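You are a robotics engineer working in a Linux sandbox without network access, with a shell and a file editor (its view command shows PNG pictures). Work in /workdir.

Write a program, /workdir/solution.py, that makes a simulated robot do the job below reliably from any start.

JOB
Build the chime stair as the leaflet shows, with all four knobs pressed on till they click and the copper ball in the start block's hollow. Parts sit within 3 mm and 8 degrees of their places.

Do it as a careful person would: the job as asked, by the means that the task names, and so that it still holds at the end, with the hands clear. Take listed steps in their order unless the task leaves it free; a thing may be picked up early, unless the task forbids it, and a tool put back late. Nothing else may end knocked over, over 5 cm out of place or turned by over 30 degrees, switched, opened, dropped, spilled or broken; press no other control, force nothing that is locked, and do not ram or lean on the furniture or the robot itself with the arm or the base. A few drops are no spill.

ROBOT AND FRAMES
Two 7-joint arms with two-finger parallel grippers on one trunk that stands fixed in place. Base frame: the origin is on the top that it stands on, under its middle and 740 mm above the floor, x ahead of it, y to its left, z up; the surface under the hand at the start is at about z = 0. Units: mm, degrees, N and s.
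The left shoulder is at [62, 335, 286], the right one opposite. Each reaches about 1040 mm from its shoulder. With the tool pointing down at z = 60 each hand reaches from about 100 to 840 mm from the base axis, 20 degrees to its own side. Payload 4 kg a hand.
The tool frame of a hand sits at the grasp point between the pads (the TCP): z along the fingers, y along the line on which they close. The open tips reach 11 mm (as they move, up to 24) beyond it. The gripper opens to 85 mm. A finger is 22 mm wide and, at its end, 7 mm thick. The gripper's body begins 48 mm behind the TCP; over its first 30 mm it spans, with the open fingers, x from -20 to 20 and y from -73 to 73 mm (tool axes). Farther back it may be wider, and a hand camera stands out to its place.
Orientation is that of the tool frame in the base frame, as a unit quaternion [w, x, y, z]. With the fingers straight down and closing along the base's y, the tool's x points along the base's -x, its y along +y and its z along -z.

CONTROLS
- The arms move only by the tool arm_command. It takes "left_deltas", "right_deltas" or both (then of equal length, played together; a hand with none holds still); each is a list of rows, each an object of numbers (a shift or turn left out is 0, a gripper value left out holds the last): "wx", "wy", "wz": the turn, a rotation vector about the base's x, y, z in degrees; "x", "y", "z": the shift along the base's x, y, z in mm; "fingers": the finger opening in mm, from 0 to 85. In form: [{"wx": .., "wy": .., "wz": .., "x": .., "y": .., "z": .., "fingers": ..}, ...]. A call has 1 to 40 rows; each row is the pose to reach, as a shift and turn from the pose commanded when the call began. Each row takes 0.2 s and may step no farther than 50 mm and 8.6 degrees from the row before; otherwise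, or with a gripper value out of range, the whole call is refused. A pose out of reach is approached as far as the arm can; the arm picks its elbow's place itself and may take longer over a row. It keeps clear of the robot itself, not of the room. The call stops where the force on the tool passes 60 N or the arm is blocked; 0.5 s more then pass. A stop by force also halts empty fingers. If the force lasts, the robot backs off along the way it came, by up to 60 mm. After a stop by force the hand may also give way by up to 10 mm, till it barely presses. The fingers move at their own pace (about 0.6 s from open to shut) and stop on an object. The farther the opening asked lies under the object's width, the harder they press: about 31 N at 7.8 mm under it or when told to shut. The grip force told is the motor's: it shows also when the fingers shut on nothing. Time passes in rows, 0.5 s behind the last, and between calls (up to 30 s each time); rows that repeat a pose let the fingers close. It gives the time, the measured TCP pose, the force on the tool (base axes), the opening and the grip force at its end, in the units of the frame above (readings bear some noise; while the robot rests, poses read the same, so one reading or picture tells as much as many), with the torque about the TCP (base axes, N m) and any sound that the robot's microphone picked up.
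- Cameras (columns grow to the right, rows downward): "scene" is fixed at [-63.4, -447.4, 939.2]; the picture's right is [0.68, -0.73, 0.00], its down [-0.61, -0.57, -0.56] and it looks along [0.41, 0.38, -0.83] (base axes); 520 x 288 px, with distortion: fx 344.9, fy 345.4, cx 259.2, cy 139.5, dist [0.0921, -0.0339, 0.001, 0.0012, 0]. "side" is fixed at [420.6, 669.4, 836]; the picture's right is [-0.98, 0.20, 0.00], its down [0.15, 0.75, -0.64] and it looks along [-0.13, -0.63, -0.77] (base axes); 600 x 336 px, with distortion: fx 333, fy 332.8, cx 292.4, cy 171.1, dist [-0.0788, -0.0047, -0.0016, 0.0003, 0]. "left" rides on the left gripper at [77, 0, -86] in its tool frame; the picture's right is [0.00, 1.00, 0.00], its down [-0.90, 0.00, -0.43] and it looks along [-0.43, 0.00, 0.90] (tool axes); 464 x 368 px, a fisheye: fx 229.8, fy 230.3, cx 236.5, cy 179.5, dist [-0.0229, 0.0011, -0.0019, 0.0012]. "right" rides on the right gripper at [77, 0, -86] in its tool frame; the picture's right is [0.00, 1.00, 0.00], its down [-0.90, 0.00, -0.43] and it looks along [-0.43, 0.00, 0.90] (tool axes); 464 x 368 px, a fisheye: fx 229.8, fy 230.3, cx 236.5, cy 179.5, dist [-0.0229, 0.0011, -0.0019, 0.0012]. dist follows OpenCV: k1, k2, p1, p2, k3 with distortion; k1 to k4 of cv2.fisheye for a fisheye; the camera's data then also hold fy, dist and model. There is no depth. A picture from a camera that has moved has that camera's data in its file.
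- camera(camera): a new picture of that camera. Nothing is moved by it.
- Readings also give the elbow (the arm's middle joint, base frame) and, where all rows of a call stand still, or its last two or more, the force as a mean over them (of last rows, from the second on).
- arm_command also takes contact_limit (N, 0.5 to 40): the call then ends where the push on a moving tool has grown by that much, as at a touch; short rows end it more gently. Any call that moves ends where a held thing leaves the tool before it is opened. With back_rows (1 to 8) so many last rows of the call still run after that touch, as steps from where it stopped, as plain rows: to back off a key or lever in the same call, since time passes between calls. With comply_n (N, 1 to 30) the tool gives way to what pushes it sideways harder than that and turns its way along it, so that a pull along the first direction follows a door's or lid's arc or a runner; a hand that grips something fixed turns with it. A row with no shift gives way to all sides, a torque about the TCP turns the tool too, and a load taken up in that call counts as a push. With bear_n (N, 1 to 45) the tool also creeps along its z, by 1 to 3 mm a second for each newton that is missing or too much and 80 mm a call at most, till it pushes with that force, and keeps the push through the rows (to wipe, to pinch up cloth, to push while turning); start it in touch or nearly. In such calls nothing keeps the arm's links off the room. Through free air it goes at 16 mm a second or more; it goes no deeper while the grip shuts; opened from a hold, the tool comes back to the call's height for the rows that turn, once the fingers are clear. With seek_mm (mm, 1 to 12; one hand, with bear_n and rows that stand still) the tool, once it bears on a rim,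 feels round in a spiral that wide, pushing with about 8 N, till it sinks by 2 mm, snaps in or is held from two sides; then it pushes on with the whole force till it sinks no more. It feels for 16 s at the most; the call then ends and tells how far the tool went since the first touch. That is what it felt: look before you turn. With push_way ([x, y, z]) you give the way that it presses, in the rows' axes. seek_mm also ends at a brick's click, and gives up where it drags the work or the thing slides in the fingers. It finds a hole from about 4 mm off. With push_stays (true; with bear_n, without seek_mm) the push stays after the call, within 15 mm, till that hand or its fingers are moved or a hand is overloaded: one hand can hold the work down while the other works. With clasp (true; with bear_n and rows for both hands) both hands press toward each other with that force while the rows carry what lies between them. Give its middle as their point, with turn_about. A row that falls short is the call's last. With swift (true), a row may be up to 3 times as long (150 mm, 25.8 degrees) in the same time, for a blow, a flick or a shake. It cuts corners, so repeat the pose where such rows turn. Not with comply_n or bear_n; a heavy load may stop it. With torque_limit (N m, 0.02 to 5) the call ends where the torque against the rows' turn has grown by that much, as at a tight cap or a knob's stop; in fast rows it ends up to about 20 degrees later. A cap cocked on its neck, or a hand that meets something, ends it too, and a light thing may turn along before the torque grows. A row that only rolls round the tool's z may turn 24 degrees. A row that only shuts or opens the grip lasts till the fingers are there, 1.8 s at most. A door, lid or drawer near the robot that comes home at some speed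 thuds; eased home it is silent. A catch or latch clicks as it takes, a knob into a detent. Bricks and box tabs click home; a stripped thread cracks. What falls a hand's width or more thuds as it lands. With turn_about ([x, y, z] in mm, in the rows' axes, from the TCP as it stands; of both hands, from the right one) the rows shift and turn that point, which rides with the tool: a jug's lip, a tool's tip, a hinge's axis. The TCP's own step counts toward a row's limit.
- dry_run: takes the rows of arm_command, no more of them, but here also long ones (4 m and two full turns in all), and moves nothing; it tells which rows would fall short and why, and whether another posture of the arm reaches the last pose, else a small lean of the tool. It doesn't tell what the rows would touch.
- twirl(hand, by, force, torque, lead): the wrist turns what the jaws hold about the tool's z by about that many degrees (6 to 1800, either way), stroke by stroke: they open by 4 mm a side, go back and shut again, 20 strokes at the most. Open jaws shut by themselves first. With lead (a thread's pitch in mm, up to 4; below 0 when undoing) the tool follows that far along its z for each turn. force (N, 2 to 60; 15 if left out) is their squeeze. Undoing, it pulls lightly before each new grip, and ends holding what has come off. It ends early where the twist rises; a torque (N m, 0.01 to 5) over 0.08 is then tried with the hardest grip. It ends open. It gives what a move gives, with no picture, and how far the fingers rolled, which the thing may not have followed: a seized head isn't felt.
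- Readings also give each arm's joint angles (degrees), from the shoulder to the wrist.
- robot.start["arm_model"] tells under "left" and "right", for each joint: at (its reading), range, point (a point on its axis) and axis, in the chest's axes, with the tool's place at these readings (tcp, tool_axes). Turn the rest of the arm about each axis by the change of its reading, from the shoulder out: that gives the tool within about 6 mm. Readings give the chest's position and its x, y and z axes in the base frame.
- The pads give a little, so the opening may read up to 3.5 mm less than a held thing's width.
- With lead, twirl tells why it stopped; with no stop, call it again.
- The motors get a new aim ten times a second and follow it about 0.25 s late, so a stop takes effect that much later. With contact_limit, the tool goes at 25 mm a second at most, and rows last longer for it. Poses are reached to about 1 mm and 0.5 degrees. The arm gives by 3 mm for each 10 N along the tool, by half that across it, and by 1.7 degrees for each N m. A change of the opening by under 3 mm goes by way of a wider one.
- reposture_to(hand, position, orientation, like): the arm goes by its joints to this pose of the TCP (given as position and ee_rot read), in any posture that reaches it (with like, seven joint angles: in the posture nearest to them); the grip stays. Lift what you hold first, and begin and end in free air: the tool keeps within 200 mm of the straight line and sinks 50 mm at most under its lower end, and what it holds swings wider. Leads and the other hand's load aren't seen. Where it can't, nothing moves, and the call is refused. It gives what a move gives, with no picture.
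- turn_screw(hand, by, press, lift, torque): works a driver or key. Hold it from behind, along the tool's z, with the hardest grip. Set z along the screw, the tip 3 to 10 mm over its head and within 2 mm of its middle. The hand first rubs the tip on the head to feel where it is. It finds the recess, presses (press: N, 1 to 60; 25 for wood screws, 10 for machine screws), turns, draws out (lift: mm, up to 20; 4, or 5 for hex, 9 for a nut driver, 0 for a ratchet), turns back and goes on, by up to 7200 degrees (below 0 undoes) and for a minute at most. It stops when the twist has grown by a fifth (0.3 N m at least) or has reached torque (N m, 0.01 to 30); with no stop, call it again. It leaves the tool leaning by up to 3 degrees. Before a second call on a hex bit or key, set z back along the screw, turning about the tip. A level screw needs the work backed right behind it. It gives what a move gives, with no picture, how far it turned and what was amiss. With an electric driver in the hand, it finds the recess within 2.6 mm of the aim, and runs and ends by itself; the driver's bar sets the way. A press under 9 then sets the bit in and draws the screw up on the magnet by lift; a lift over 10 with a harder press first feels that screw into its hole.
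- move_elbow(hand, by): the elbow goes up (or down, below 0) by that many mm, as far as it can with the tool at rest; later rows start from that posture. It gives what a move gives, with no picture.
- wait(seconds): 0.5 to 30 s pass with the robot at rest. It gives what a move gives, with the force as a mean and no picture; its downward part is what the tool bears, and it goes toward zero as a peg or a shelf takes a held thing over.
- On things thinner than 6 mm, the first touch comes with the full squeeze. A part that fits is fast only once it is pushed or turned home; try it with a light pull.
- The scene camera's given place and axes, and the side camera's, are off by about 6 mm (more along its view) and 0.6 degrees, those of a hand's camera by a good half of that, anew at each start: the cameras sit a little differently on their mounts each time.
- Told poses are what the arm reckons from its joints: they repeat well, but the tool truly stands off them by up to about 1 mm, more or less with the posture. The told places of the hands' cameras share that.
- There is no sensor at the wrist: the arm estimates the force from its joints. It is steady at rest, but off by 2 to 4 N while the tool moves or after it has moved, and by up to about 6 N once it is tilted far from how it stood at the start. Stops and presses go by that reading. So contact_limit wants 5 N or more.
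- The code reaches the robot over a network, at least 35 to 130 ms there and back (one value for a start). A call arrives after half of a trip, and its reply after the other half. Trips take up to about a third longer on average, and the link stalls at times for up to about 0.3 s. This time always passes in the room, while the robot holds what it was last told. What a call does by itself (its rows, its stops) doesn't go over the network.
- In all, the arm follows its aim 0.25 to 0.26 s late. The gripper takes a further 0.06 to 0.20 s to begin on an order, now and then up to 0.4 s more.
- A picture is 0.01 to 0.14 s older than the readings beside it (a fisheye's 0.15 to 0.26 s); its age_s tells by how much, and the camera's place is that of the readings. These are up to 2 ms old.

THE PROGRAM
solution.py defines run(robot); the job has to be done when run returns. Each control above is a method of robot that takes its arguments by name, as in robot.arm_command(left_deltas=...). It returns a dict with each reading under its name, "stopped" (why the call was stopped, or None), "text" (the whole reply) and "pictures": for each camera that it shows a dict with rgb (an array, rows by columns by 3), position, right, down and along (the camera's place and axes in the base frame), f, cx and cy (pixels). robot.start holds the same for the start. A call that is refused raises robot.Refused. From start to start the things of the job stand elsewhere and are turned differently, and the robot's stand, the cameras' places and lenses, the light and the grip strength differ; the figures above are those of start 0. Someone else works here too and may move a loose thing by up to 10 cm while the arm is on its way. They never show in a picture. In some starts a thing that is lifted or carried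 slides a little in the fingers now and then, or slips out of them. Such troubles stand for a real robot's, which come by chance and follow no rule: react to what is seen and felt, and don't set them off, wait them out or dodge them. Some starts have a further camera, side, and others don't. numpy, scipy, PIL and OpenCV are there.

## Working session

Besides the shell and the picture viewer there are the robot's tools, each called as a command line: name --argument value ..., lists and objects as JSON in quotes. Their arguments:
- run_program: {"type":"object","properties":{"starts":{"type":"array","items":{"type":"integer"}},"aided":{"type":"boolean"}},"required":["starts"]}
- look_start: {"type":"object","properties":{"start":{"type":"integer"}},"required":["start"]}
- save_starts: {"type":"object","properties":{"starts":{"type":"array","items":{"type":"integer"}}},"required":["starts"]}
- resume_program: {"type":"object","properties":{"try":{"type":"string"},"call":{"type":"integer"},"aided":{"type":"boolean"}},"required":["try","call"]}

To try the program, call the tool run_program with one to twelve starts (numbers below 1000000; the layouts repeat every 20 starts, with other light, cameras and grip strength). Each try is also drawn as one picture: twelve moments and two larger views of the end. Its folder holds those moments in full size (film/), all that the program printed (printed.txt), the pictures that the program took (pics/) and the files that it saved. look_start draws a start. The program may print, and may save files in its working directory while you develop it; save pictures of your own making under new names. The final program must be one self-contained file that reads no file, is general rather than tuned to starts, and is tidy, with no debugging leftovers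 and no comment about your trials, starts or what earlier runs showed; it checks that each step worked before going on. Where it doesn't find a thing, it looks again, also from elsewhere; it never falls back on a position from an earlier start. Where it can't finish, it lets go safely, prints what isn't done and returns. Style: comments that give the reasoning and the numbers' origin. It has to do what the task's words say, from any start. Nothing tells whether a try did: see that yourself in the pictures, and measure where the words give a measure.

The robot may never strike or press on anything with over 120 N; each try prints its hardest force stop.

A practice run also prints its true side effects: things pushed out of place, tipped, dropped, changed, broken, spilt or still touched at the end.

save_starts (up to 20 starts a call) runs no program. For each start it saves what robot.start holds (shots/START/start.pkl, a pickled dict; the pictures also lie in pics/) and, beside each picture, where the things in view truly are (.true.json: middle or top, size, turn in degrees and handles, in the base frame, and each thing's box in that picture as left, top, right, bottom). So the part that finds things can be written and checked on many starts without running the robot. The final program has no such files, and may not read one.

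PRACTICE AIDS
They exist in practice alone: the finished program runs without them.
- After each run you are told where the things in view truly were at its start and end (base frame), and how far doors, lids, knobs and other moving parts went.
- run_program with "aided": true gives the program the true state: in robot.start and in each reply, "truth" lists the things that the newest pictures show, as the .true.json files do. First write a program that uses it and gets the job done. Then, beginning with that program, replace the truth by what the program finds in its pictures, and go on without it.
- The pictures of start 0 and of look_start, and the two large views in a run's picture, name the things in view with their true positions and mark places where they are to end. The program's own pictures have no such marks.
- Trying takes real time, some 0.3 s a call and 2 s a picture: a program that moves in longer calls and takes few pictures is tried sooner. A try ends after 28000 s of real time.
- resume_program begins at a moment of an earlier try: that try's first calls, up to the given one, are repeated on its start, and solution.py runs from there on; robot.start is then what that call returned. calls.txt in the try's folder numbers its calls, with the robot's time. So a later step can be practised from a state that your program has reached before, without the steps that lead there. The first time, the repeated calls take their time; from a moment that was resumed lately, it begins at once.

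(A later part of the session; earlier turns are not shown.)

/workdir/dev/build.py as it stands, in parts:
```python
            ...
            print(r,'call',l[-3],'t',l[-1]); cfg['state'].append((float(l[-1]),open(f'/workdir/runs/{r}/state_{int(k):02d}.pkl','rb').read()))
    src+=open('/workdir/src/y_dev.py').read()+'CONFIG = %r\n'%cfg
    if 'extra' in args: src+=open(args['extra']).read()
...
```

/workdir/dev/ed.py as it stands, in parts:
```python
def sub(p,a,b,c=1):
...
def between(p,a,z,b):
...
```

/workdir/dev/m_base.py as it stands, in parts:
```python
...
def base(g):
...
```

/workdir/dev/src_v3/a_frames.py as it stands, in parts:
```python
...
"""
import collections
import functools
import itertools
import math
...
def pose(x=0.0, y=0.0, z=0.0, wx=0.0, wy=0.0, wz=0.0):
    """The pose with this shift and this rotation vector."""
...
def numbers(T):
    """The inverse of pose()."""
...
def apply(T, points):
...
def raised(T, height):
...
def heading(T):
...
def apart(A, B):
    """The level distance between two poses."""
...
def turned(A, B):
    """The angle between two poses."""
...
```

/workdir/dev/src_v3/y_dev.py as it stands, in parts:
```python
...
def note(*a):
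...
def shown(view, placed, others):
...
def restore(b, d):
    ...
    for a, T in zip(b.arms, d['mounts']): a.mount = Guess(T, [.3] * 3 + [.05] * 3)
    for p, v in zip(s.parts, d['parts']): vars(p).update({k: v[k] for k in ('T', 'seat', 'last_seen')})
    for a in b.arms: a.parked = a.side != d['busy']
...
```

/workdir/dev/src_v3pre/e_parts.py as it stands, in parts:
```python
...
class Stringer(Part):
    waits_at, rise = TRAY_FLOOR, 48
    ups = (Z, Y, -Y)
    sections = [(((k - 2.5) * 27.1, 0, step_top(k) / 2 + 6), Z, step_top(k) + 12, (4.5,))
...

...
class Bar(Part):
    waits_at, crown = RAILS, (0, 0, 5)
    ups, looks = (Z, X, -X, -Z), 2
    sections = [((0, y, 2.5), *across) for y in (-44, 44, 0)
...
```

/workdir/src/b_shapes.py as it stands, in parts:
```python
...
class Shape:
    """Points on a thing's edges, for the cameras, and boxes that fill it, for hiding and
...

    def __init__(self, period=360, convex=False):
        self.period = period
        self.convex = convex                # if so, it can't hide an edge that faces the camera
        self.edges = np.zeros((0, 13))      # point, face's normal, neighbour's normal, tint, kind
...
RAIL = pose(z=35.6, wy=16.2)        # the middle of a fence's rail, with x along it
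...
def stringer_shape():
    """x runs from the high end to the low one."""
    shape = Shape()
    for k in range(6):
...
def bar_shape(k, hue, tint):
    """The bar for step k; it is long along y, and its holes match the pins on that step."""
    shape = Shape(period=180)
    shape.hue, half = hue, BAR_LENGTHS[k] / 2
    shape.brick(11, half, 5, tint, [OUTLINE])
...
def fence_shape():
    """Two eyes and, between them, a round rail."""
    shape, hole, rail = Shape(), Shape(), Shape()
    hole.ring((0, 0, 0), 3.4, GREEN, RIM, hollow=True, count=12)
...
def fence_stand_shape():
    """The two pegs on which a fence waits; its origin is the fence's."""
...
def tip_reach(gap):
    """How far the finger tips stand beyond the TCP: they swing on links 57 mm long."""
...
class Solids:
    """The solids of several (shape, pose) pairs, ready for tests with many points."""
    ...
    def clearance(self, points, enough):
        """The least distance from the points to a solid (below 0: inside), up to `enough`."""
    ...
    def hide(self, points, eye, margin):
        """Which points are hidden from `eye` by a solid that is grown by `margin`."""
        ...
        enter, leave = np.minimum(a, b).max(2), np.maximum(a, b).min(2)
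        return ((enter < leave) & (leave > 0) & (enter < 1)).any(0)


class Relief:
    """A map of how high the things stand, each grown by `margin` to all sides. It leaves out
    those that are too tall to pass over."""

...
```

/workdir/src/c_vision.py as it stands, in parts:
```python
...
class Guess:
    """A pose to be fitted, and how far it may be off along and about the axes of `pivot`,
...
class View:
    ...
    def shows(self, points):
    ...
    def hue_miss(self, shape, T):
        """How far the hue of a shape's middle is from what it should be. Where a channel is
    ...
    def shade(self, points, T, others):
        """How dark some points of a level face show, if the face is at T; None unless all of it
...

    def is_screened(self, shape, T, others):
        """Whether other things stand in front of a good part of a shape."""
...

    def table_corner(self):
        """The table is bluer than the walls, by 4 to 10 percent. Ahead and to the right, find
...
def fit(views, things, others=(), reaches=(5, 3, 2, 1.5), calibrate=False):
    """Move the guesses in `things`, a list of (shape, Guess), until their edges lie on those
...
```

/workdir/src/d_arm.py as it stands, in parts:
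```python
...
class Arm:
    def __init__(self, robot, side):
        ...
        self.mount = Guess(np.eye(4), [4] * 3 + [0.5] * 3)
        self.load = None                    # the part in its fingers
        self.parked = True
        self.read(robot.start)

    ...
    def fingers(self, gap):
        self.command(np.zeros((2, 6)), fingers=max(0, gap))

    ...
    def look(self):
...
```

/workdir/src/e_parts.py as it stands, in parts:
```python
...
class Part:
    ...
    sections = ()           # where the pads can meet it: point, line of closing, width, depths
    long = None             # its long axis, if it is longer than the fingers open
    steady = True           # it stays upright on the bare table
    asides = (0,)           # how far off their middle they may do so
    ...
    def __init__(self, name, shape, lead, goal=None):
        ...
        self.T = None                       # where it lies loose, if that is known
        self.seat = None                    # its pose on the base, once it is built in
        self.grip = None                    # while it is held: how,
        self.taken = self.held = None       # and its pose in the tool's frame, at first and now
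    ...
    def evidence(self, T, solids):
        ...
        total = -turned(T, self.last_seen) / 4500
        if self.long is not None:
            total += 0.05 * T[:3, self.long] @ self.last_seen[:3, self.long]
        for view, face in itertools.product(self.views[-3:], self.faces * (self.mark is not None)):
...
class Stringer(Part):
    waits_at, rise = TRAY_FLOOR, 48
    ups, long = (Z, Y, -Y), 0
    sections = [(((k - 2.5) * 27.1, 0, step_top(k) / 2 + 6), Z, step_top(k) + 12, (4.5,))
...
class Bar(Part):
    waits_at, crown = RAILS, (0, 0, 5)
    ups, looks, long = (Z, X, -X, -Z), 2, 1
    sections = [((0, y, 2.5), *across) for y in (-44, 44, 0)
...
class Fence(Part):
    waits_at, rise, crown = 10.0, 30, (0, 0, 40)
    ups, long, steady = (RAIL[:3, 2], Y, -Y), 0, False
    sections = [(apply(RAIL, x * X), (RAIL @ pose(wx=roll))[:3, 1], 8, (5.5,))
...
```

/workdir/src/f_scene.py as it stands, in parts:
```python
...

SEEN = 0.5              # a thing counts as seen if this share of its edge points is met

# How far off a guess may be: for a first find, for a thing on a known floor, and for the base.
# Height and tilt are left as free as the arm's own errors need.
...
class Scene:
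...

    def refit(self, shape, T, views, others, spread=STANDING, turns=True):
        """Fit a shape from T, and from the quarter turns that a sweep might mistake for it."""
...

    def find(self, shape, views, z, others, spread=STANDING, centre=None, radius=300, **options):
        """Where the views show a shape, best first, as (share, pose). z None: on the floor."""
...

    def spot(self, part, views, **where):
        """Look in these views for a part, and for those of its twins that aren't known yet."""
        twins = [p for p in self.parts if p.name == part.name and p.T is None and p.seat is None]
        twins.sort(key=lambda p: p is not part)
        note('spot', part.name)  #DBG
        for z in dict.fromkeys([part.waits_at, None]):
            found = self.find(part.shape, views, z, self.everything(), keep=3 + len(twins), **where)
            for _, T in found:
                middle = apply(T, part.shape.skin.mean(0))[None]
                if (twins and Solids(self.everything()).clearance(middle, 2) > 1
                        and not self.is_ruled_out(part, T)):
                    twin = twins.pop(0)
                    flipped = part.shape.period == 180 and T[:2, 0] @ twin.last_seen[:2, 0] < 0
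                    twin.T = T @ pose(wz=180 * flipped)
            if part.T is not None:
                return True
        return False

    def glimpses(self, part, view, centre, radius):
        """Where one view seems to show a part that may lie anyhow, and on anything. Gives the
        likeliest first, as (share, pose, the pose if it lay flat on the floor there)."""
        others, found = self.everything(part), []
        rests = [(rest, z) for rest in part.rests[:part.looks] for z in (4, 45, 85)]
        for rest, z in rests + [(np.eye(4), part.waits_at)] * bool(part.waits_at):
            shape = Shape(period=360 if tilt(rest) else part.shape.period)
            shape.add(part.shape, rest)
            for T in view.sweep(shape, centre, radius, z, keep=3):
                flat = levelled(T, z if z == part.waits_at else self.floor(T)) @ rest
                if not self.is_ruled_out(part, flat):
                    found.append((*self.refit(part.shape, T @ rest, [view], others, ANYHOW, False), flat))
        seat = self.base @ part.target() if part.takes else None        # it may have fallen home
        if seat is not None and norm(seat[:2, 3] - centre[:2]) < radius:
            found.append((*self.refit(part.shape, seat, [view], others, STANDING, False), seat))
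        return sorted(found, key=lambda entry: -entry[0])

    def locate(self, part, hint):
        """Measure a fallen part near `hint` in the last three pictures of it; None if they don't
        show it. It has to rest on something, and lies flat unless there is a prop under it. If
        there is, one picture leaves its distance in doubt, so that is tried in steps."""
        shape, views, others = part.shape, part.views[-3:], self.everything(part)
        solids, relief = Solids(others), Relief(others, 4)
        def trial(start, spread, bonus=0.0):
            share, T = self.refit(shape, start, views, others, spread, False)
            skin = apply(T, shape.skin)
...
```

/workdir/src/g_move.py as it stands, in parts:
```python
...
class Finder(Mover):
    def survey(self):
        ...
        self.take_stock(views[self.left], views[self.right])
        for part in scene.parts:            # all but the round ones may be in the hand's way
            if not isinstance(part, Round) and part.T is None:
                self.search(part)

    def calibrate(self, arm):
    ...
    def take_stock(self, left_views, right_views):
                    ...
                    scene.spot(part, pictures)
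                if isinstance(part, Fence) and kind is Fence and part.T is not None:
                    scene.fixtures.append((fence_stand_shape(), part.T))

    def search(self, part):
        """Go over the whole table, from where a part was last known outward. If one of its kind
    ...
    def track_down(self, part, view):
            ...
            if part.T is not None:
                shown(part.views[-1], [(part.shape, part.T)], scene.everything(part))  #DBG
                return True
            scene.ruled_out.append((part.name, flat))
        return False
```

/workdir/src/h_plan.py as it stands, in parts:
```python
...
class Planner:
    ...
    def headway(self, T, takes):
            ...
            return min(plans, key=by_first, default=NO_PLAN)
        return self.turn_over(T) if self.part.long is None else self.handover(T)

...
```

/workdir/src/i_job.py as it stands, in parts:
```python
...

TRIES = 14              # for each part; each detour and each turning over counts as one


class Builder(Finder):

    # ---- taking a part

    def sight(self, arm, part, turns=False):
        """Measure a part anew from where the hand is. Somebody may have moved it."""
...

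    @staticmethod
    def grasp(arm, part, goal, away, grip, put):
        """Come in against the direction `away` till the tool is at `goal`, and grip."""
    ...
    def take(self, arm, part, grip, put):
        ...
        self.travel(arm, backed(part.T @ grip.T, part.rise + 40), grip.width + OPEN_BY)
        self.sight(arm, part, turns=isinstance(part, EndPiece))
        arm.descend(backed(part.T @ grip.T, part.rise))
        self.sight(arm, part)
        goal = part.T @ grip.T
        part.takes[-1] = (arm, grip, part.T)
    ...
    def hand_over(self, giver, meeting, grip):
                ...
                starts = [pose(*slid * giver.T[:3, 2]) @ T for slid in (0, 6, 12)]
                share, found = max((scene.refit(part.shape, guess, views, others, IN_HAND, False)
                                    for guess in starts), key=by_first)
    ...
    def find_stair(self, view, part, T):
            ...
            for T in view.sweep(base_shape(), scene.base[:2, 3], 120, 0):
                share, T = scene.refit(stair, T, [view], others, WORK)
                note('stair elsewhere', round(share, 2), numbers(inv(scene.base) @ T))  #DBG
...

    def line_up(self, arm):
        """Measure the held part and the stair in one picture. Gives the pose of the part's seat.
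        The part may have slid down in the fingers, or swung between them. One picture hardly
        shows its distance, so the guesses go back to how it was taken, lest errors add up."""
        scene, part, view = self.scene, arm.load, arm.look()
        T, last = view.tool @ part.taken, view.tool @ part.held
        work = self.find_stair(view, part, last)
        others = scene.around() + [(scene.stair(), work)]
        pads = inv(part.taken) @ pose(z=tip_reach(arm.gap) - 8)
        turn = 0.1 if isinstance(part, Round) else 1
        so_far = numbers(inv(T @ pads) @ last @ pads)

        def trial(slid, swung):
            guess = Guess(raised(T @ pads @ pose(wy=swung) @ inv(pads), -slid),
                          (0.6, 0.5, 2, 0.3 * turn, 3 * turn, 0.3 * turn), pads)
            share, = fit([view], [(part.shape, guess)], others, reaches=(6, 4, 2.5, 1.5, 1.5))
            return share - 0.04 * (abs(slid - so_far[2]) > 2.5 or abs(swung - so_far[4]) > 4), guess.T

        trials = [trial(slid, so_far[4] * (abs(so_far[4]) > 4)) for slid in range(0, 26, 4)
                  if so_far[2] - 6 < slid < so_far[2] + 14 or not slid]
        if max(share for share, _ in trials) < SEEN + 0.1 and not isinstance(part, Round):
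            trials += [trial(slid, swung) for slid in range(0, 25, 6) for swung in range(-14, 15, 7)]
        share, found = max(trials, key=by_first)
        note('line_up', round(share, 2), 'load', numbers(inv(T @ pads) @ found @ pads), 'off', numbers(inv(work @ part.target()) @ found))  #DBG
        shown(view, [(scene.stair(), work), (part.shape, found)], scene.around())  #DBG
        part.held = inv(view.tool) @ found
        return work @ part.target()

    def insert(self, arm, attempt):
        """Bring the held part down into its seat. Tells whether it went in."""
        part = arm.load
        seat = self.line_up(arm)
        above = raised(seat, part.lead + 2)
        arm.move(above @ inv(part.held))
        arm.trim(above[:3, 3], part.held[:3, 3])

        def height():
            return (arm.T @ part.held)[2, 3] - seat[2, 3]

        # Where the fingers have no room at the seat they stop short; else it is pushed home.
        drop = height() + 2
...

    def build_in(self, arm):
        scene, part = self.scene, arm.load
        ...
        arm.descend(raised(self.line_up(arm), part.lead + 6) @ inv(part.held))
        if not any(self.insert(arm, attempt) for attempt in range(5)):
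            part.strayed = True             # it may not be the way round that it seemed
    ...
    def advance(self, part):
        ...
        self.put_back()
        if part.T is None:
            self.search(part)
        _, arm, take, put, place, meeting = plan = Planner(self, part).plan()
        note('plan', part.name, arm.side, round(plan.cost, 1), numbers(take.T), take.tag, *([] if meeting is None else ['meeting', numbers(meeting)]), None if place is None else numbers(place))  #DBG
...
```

View /workdir/pics/a.png

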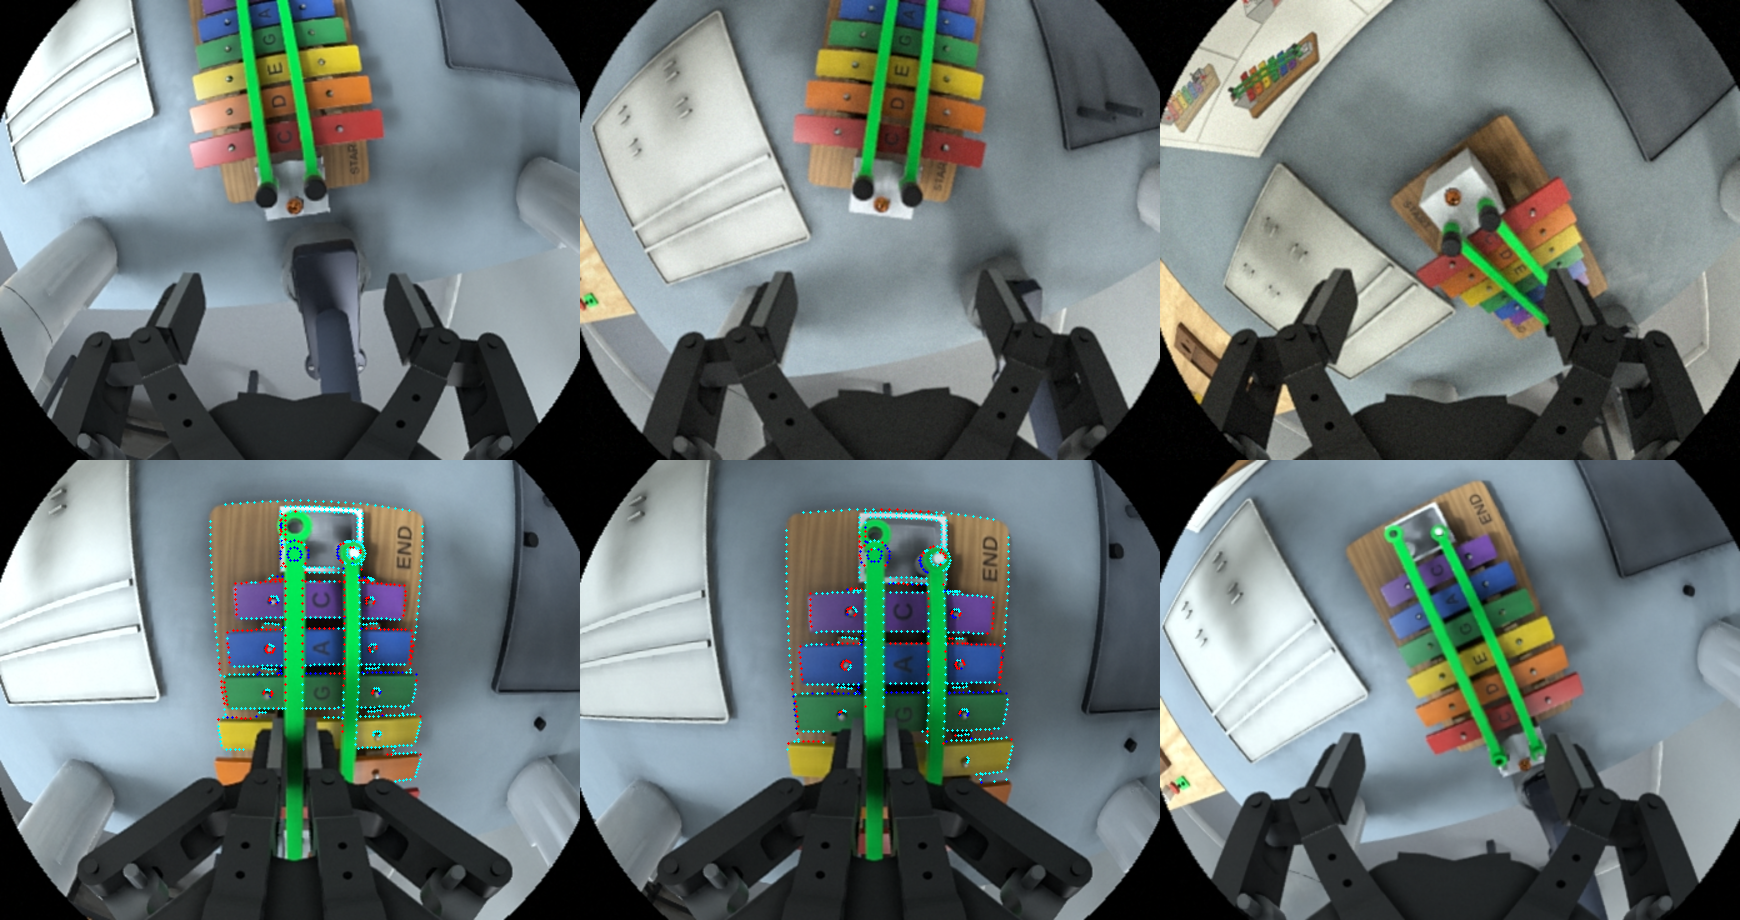

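```bash
cd /workdir; cp -r src dev/src_v4
cat > /tmp/e.py <<'E'
exec(open('/workdir/dev/ed.py').read())
# shapes know their long axis
sub('b_shapes.py',"""    def __init__(self, period=360, convex=False):
        self.period = period
""","""    def __init__(self, period=360, convex=False, long=None):
        self.period = period
        self.long = long                    # its long axis, if it is longer than the fingers open
""")
sub('b_shapes.py','''    """x runs from the high end to the low one."""
    shape = Shape()''','''    """x runs from the high end to the low one."""
    shape = Shape(long=X)''')
sub('b_shapes.py',"shape = Shape(period=180)\n    shape.hue","shape = Shape(period=180, long=Y)\n    shape.hue")
sub('b_shapes.py',"shape, hole, rail = Shape(), Shape(), Shape()","shape, hole, rail = Shape(long=X), Shape(), Shape()")
sub('e_parts.py',"    long = None             # its long axis, if it is longer than the fingers open\n","")
sub('e_parts.py',"""        if self.long is not None:
            total += 0.05 * T[:3, self.long] @ self.last_seen[:3, self.long]""","""        if (long := self.shape.long) is not None:
            total += 0.05 * (T[:3, :3] @ long) @ (self.last_seen[:3, :3] @ long)""")
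sub('e_parts.py',"ups, long = (Z, Y, -Y), 0","ups = (Z, Y, -Y)")
sub('e_parts.py',"ups, looks, long = (Z, X, -X, -Z), 2, 1","ups, looks = (Z, X, -X, -Z), 2")
sub('e_parts.py',"ups, long, steady = (RAIL[:3, 2], Y, -Y), 0, False","ups, steady = (RAIL[:3, 2], Y, -Y), False")
sub('h_plan.py',"self.part.long is None","self.part.shape.long is None")
sub('e_parts.py',"""        self.seat = None                    # its pose on the base, once it is built in
""","""        self.sure = False                   # it was seen there clearly, or from two sides
        self.seat = None                    # its pose on the base, once it is built in
""")
# vision
between('c_vision.py','    def is_screened','    def table_corner','')
sub('b_shapes.py','''        return ((enter < leave) & (leave > 0) & (enter < 1)).any(0)
''','''        return ((enter < leave) & (leave > 0) & (enter < 1)).any(0)

    def screen(self, shape, T, eye):
        """Whether they stand in front of a good part of a shape."""
        return self.hide(apply(T, shape.skin) + Z, eye, 0.5).mean() > 0.25
''')
sub('f_scene.py',"""SEEN = 0.5              # a thing counts as seen if this share of its edge points is met
""","""SEEN = 0.5              # a thing counts as seen if this share of its edge points is met
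SURE = 0.72             # shadows and the leaflet's drawings may meet up to this share by chance
""")
between('f_scene.py','    def refit(','    def find(','''    def refit(self, shape, T, views, others, spread=STANDING, thorough=False):
        """Fit a shape from T; gives (share, pose). To be thorough, try also what a sweep might
        mistake for it: its quarter turns and, if it is long, shifts along its length."""
        def trial(start):
            guess = Guess(start, spread, inv(start) @ pose(*apply(start, shape.middle)))
            share, = fit(views, [(shape, guess)], others, reaches=(6, 4, 2.5, 1.5))
            if shape.hue is not None:       # red, orange and yellow lie only 25 degrees apart
                miss = np.nanmin([180, *(view.hue_miss(shape, guess.T) for view in views)])
                share *= math.exp(-(miss / (22 if shape.hue < 90 else 60)) ** 4)
            return share, guess.T

        turns = range(90, shape.period * thorough, 90)
        best = max([trial(T), *(trial(T @ pose(wz=turn)) for turn in turns)], key=by_first)
        if thorough and shape.long is not None and SEEN - 0.15 < best[0]:
            shifts = [best[1] @ pose(*far * shape.long) for far in (-28, -19, -10, 10, 19, 28)]
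            best = max([best, *map(trial, shifts)], key=by_first)
        return best

''')
between('f_scene.py','    def spot(','    def glimpses(','''    def spot(self, part, views, **where):
        """Look in these views for a part, and for those of its twins that aren't known yet.
        A long shape matches in many places along one part, so more places are tried for it."""
        twins = [p for p in self.parts if p.name == part.name and p.T is None and p.seat is None]
        twins.sort(key=lambda p: p is not part)
        keep = 3 + len(twins) * (1 if part.shape.long is None else 4)
        note('spot', part.name)  #DBG
        for z in dict.fromkeys([part.waits_at, None]):
            for share, T in self.find(part.shape, views, z, self.everything(), keep=keep, **where):
                if twins and self.has_room(twins[0], T) and not self.is_ruled_out(part, T):
                    twin = twins.pop(0)
                    flipped = part.shape.period == 180 and T[:2, 0] @ twin.last_seen[:2, 0] < 0
                    twin.T, twin.sure = T @ pose(wz=180 * flipped), share > SURE
                    if isinstance(part, Fence) and z:
                        self.fixtures.append((fence_stand_shape(), T))
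            if part.T is not None:
                return True
        return False

    def has_room(self, part, T):
        """A part can't reach into other things by more than the errors of measuring. This is
        what tells a knob from the foot of a fence's peg."""
        return Solids(self.everything(part)).clearance(apply(T, part.shape.skin), 0) > -3

    def sight(self, part, view, thorough=False):
        """Measure a part anew: somebody may have moved it. A part that was surely there stays
        as it is, if the view of it is blocked."""
        before, others = part.T, self.everything(part)
        if part.strayed:
            part.views.append(view)
            T = self.locate(part, before)
            share = T is not None  #DBG
        else:
            share, T = self.refit(part.shape, before, [view], others, STANDING, thorough)
            T = T if share > SEEN and self.has_room(part, T) else None
        note('sight', part.name, round(float(share), 2), *([] if T is None else [numbers(inv(before) @ T), numbers(T)]))  #DBG
        shown(view, [(part.shape, before if T is None else T)], others)  #DBG
        if T is None and part.sure and Solids(others).screen(part.shape, before, view.eye):
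            return
        if T is None:
            self.forget(part)
            if not part.strayed:
                self.spot(part, [view], centre=before[:2, 3], radius=130)
            raise Trouble('it is not where it was')
        part.T, part.last_seen, part.sure = T, before, True
        if apart(T, before) > 8 or turned(T, before) > 8:
            raise Trouble('it lies otherwise than it seemed')
        if isinstance(part, Bar) and not part.strayed:
            mark = view.shade(part.spots, T @ part.faces[0], Solids(others))
            part.mark = part.mark if mark is None else mark

    def forget(self, part):
        self.ruled_out.append((part.name, part.T))
        part.T, part.last_seen = None, part.T

''')
sub('f_scene.py',"self.refit(part.shape, T @ rest, [view], others, ANYHOW, False)","self.refit(part.shape, T @ rest, [view], others, ANYHOW)")
sub('f_scene.py',"self.refit(part.shape, seat, [view], others, STANDING, False)","self.refit(part.shape, seat, [view], others)")
sub('f_scene.py',"self.refit(shape, start, views, others, spread, False)","self.refit(shape, start, views, others, spread)")
sub('i_job.py',"others, IN_HAND, False)","others, IN_HAND)")
sub('i_job.py',"scene.refit(stair, T, [view], others, WORK)","scene.refit(stair, T, [view], others, WORK, True)")
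between('i_job.py','    def sight(self, arm','    @staticmethod\n    def grasp','')
sub('i_job.py',"self.sight(arm, part, turns=isinstance(part, EndPiece))","self.scene.sight(part, arm.look(), thorough=True)")
sub('i_job.py',"        self.sight(arm, part)\n","        self.scene.sight(part, arm.look())\n")
sub('g_move.py',"""        for part in scene.parts:            # all but the round ones may be in the hand's way
            if not isinstance(part, Round) and part.T is None:
                self.search(part)
""","")
sub('g_move.py',"""                if isinstance(part, Fence) and kind is Fence and part.T is not None:
                    scene.fixtures.append((fence_stand_shape(), part.T))
""","")
sub('g_move.py','''    def search(self, part):''','''    def make_sure(self, wanted):
        """Know where the wanted part lies, and all that are tall enough to be in the hand's way."""
        for part in self.scene.parts:
            needed = part.seat is None and (part is wanted or not isinstance(part, Round))
            for _ in range(6):
                if part.T is None and needed:
                    self.search(part)
                if part.T is not None and not part.sure:
                    self.look_over(part)
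        if wanted.T is None:
            raise Trouble('only things that look like it were found')

    def look_over(self, part):
        """Look at a doubtful part from where nothing hides it, and forget it unless it shows."""
        scene, T = self.scene, part.T
        others = Solids(scene.everything(part))
        views = self.view_from(*T[:2, 3], lambda eye: not others.screen(part.shape, T, eye), 170)
        if not views:
            scene.forget(part)
        for view in views:
            with contextlib.suppress(Trouble):
                scene.sight(part, view, thorough=True)

    def search(self, part):''')
sub('g_move.py',"""                shown(part.views[-1], [(part.shape, part.T)], scene.everything(part))  #DBG
""","""                shown(part.views[-1], [(part.shape, part.T)], scene.everything(part))  #DBG
                part.sure = True
""")
sub('a_frames.py',"import collections\n","import collections\nimport contextlib\n")
sub('i_job.py',"""        if part.T is None:
            self.search(part)
        _, arm""","""        self.make_sure(part)
        _, arm""")
sub('y_dev.py',"vars(p).update({k: v[k] for k in ('T', 'seat', 'last_seen')})","vars(p).update({k: v[k] for k in ('T', 'seat', 'last_seen')}, sure=v.get('sure', True))")
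# slip: open the fingers at once
sub('d_arm.py',"""            self.load = None
            self.look()  #DBG
""","""            self.load = None
            self.fingers(self.gap + OPEN_BY)    # else the robot stops the next move for the loss
""")
sub('d_arm.py',"fingers=max(0, gap))","fingers=np.clip(gap, 0, 85))")
E
python3 /tmp/e.py && python3 dev/build.py; grep -n "is_screened\|self.sight" src/*; sed -i 's/for a in sys.argv\[1:\] if a!=.v. for r in sorted(glob.glob(.\/workdir\/runs\/.+a+.\*.))\]/for a in sys.argv[1:] if a!="v" for r in sorted(glob.glob("\/workdir\/runs\/"+a+"*")) if os.path.exists(r+"\/state_00.pkl")]/' dev/t_stock.py; export OMP_NUM_THREADS=1 OPENBLAS_NUM_THREADS=1; (timeout 500 python3 dev/t_stock.py 014_start55 014_start59 014_start53 011_start23 > /tmp/a.txt 2>&1 &  timeout 500 python3 dev/t_stock.py 014_start54 014_start52 014_start62 011_start24 > /tmp/b.txt 2>&1; wait); cat /tmp/a.txt /tmp/b.txt
```

```text
2286 lines
014_start55 ['WRONG knob 0.91 [ 166. -250.] d158', 'WRONG knob 0.89 [ 365. -476.] d159'] low: ['stringer 0.65', 'stringer 0.62'] trays 2 57s
014_start59 ['WRONG knob 0.89 [ 172. -454.] d111'] low: [] trays 2 55s
014_start53 [] low: [] trays 2 60s
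011_start23 [] low: [] trays 2 57s
014_start54 ['MISS start block', 'WRONG knob 0.65 [ 480. -263.] d49'] low: ['ball 0.65', 'fence 0.64'] trays 2 53s
014_start52 ['WRONG knob 0.91 [ 163. -287.] d208', 'WRONG knob 0.83 [ 608. -253.] d173'] low: [] trays 2 57s
014_start62 [] low: [] trays 2 61s
011_start24 ['WRONG ball 0.68 [288.  91.] d338', 'WRONG knob 0.84 [ 480. -313.] d155'] low: ['fence 0.64'] trays 2 57s
```

```bash
cd /workdir; cat > /tmp/e.py <<'E'
exec(open('/workdir/dev/ed.py').read())
between('f_scene.py','    def has_room(','    def sight(','''    def has_room(self, part, T):
        """A part can't reach into other things by more than the errors of measuring. This is
        also what tells a knob from the foot of a fence's peg, which looks just like one."""
        solids, skin = Solids(self.everything(part)), apply(T, part.shape.skin)
        core = solids.clearance(skin.mean(0)[None], 5)
        return solids.clearance(skin, 0) > -3 and core > (4.5 if isinstance(part, Round) else 1)

''')
between('i_job.py','    def line_up(','    def build_in(','''    def line_up(self, arm):
        """Measure the held part and the stair in one picture. Gives the pose of the part's seat.
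        One picture hardly shows the part's distance, so it is taken to sit as it was gripped,
        unless it matches clearly better after sliding down or swinging between the fingers."""
        scene, part, view = self.scene, arm.load, arm.look()
        work = self.find_stair(view, part, view.tool @ part.held)
        others = scene.around() + [(scene.stair(), work)]
        T = view.tool @ part.taken
        pads = pose(*apply(view.tool, (tip_reach(arm.gap) - 8) * Z), wz=heading(view.tool))
        turns = not isinstance(part, Round)

        def trial(slid, swung, spread):
            start = raised(pads @ pose(wy=swung) @ inv(pads) @ T, -slid)
            guess = Guess(start, np.multiply(spread, [1] * 3 + [1 if turns else 0.1] * 3), inv(T) @ pads)
            share, = fit([view], [(part.shape, guess)], others, reaches=(6, 4, 2.5, 1.5, 1.5))
            return share - slid / 500, guess.T

        def slides(swings):
            return [trial(slid, swung, (0.1 + slid / 20, 0.5, 2, 0.3, 2, 0.3))
                    for slid in range(0, 25, 4) for swung in swings]

        # The freer fit gains up to 0.1 from glare alone; a slide of 3 mm gains 0.2.
        share, found = trial(0, 0, (0.5, 0.5, 0.4, 0.3, 0.4, 0.3))
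        trials = [(share + (0.13 if turns else 0.05), found), *slides([0])]
        if turns and max(trials, key=by_first)[0] < SURE:
            trials += slides((-14, -7, 7, 14))
        share, found = max(trials, key=by_first)
        note('line_up', round(share, 2), 'load', numbers(inv(pads) @ found @ inv(T) @ pads), 'off', numbers(inv(work @ part.target()) @ found))  #DBG
        shown(view, [(scene.stair(), work), (part.shape, found)], scene.around())  #DBG
        part.held = inv(view.tool) @ found
        return work @ part.target()

    def insert(self, arm, shift):
        """Bring the held part down into its seat, aiming off by `shift` along the tool's level
        axes. Tells whether it went in."""
        part = arm.load
        seat = self.line_up(arm)
        above = pose(*apply(pose(wz=heading(arm.T)), [*shift, part.lead + 2])) @ seat
        arm.move(above @ inv(part.held))
        arm.trim(above[:3, 3], part.held[:3, 3])

        def height():
            return (arm.T @ part.held)[2, 3] - seat[2, 3]

        # Where the fingers have no room at the seat they stop short; else it is pushed home.
        drop = height() + 2
        if part.grip.short:
            drop = min(drop, arm.T[2, 3] - (seat @ part.grip.T)[2, 3] - part.grip.short)
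        end = max(0, height() - drop)
        note('aligned', numbers(inv(seat) @ arm.T @ part.held), 'end', round(end, 1))  #DBG
        arm.glide(-drop * Z, step=1.2, contact_limit=7)
        note('descended', numbers(inv(seat) @ arm.T @ part.held))  #DBG
        if not isinstance(part, Knob):
            # With one end on a rim it stops half as high as with both. The height is good to 2 mm.
            return height() < end + np.clip((part.lead - end) / 2, 1.5, 2 + np.abs(shift).max())
        if not arm.clicked and height() < part.lead - 2:
            arm.glide(-(height() + 6) * Z, step=1.2, contact_limit=25)
        return arm.clicked

''')
sub('i_job.py',"any(self.insert(arm, attempt) for attempt in range(5))","any(self.insert(arm, shift) for shift in AIMS)")
sub('i_job.py',"""counts as one

""","""counts as one

# The seats have half a mm to one of play. A part that stops on a rim is lifted and tried again,
# then beside that, chiefly along the camera's line of sight. Sliding it would drag the base.
AIMS = ((0, 0), (0, 0), (1.2, 0), (-1.2, 0), (0, 0.9), (0, -0.9), (2.4, 0), (-2.4, 0))

""")
E
python3 /tmp/e.py && python3 dev/build.py; cat dev/t_recover.py; python3 -c "import mujoco; print(mujoco.__version__)"
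```

```text
2292 lines
# t_recover.py SEED N part-indices...: plan from random rests with perfect execution
import sys; A=[int(a) for a in sys.argv[1:]]; sys.argv=['x']
exec(open('/workdir/dev/t_plan.py').read().split("if __name__")[0])
rng=np.random.default_rng(A[0])
for it in range(A[1]):
  for k in A[2:]:
    lay=int(rng.integers(20)); b=setup(lay); sc=b.scene
    for p in sc.parts[:k]: p.takes=[(None,None,p.T)]; p.seat=p.target(); p.T=None
    p=sc.parts[k]; p.takes=[(None,None,p.T)]; p.T=None; p.strayed=True; r=int(rng.integers(len(p.rests)))
    if isinstance(p,Knob) and rng.random()<.3: r=13
    rel=Relief(sc.everything(),2); sk=apply(p.rests[r],p.shape.skin)
    while True:
        T=pose(*(sc.base[:2,3]+rng.uniform([-150,-350],[250,350])),wz=rng.uniform(0,360)); z=sc.floor(T)
        if rel.under(apply(T,sk)).max()<z+.5 and apply(T,sk)[:,0].min()>130: break
    p.T=p.last_seen=raised(T,z)@p.rests[r]; out='%d %s tilt%d (%d,%d,%d):'%(lay,p.name,round(tilt(p.T)),*T[:2,3],heading(T))
    for _ in range(6):
        t=time.time()
        try: pl=Planner(b,p).plan()
        except Trouble as e: out+=' FAIL %s %.0fs'%(e,time.time()-t); break
        tool=p.T@pl.take.T; out+=' | %s%.0f lean%d %.0fs'%(pl.arm.side[0],pl.cost,180-tilt(tool),time.time()-t)
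        if pl.meeting is not None: out+=' MEET(%d,%d,%d) %d/%d'%(*apply(pl.meeting,p.shape.middle),180-tilt(pl.meeting@pl.take.T),180-tilt(pl.meeting@pl.put.T))
        if pl.place is None: break
        p.T=p.last_seen=pl.place; out+=' ->(%d,%d) tilt%d drop%.0f'%(*p.T[:2,3],round(tilt(p.T)),Planner.drop(pl.take,raised(p.T,-sc.floor(p.T))))
    else: out+=' ENDLESS'
    print(out,flush=True)
3.10.0
```

```bash
cd /workdir; ls; wc -l src/*
```

```text
dev
pics
runs
shots
solution.py
src
start0
tools_show.py
   105 src/a_frames.py
   444 src/b_shapes.py
   259 src/c_vision.py
   181 src/d_arm.py
   261 src/e_parts.py
   233 src/f_scene.py
   291 src/g_move.py
   169 src/h_plan.py
   286 src/i_job.py
    62 src/y_dev.py
  2291 total
```

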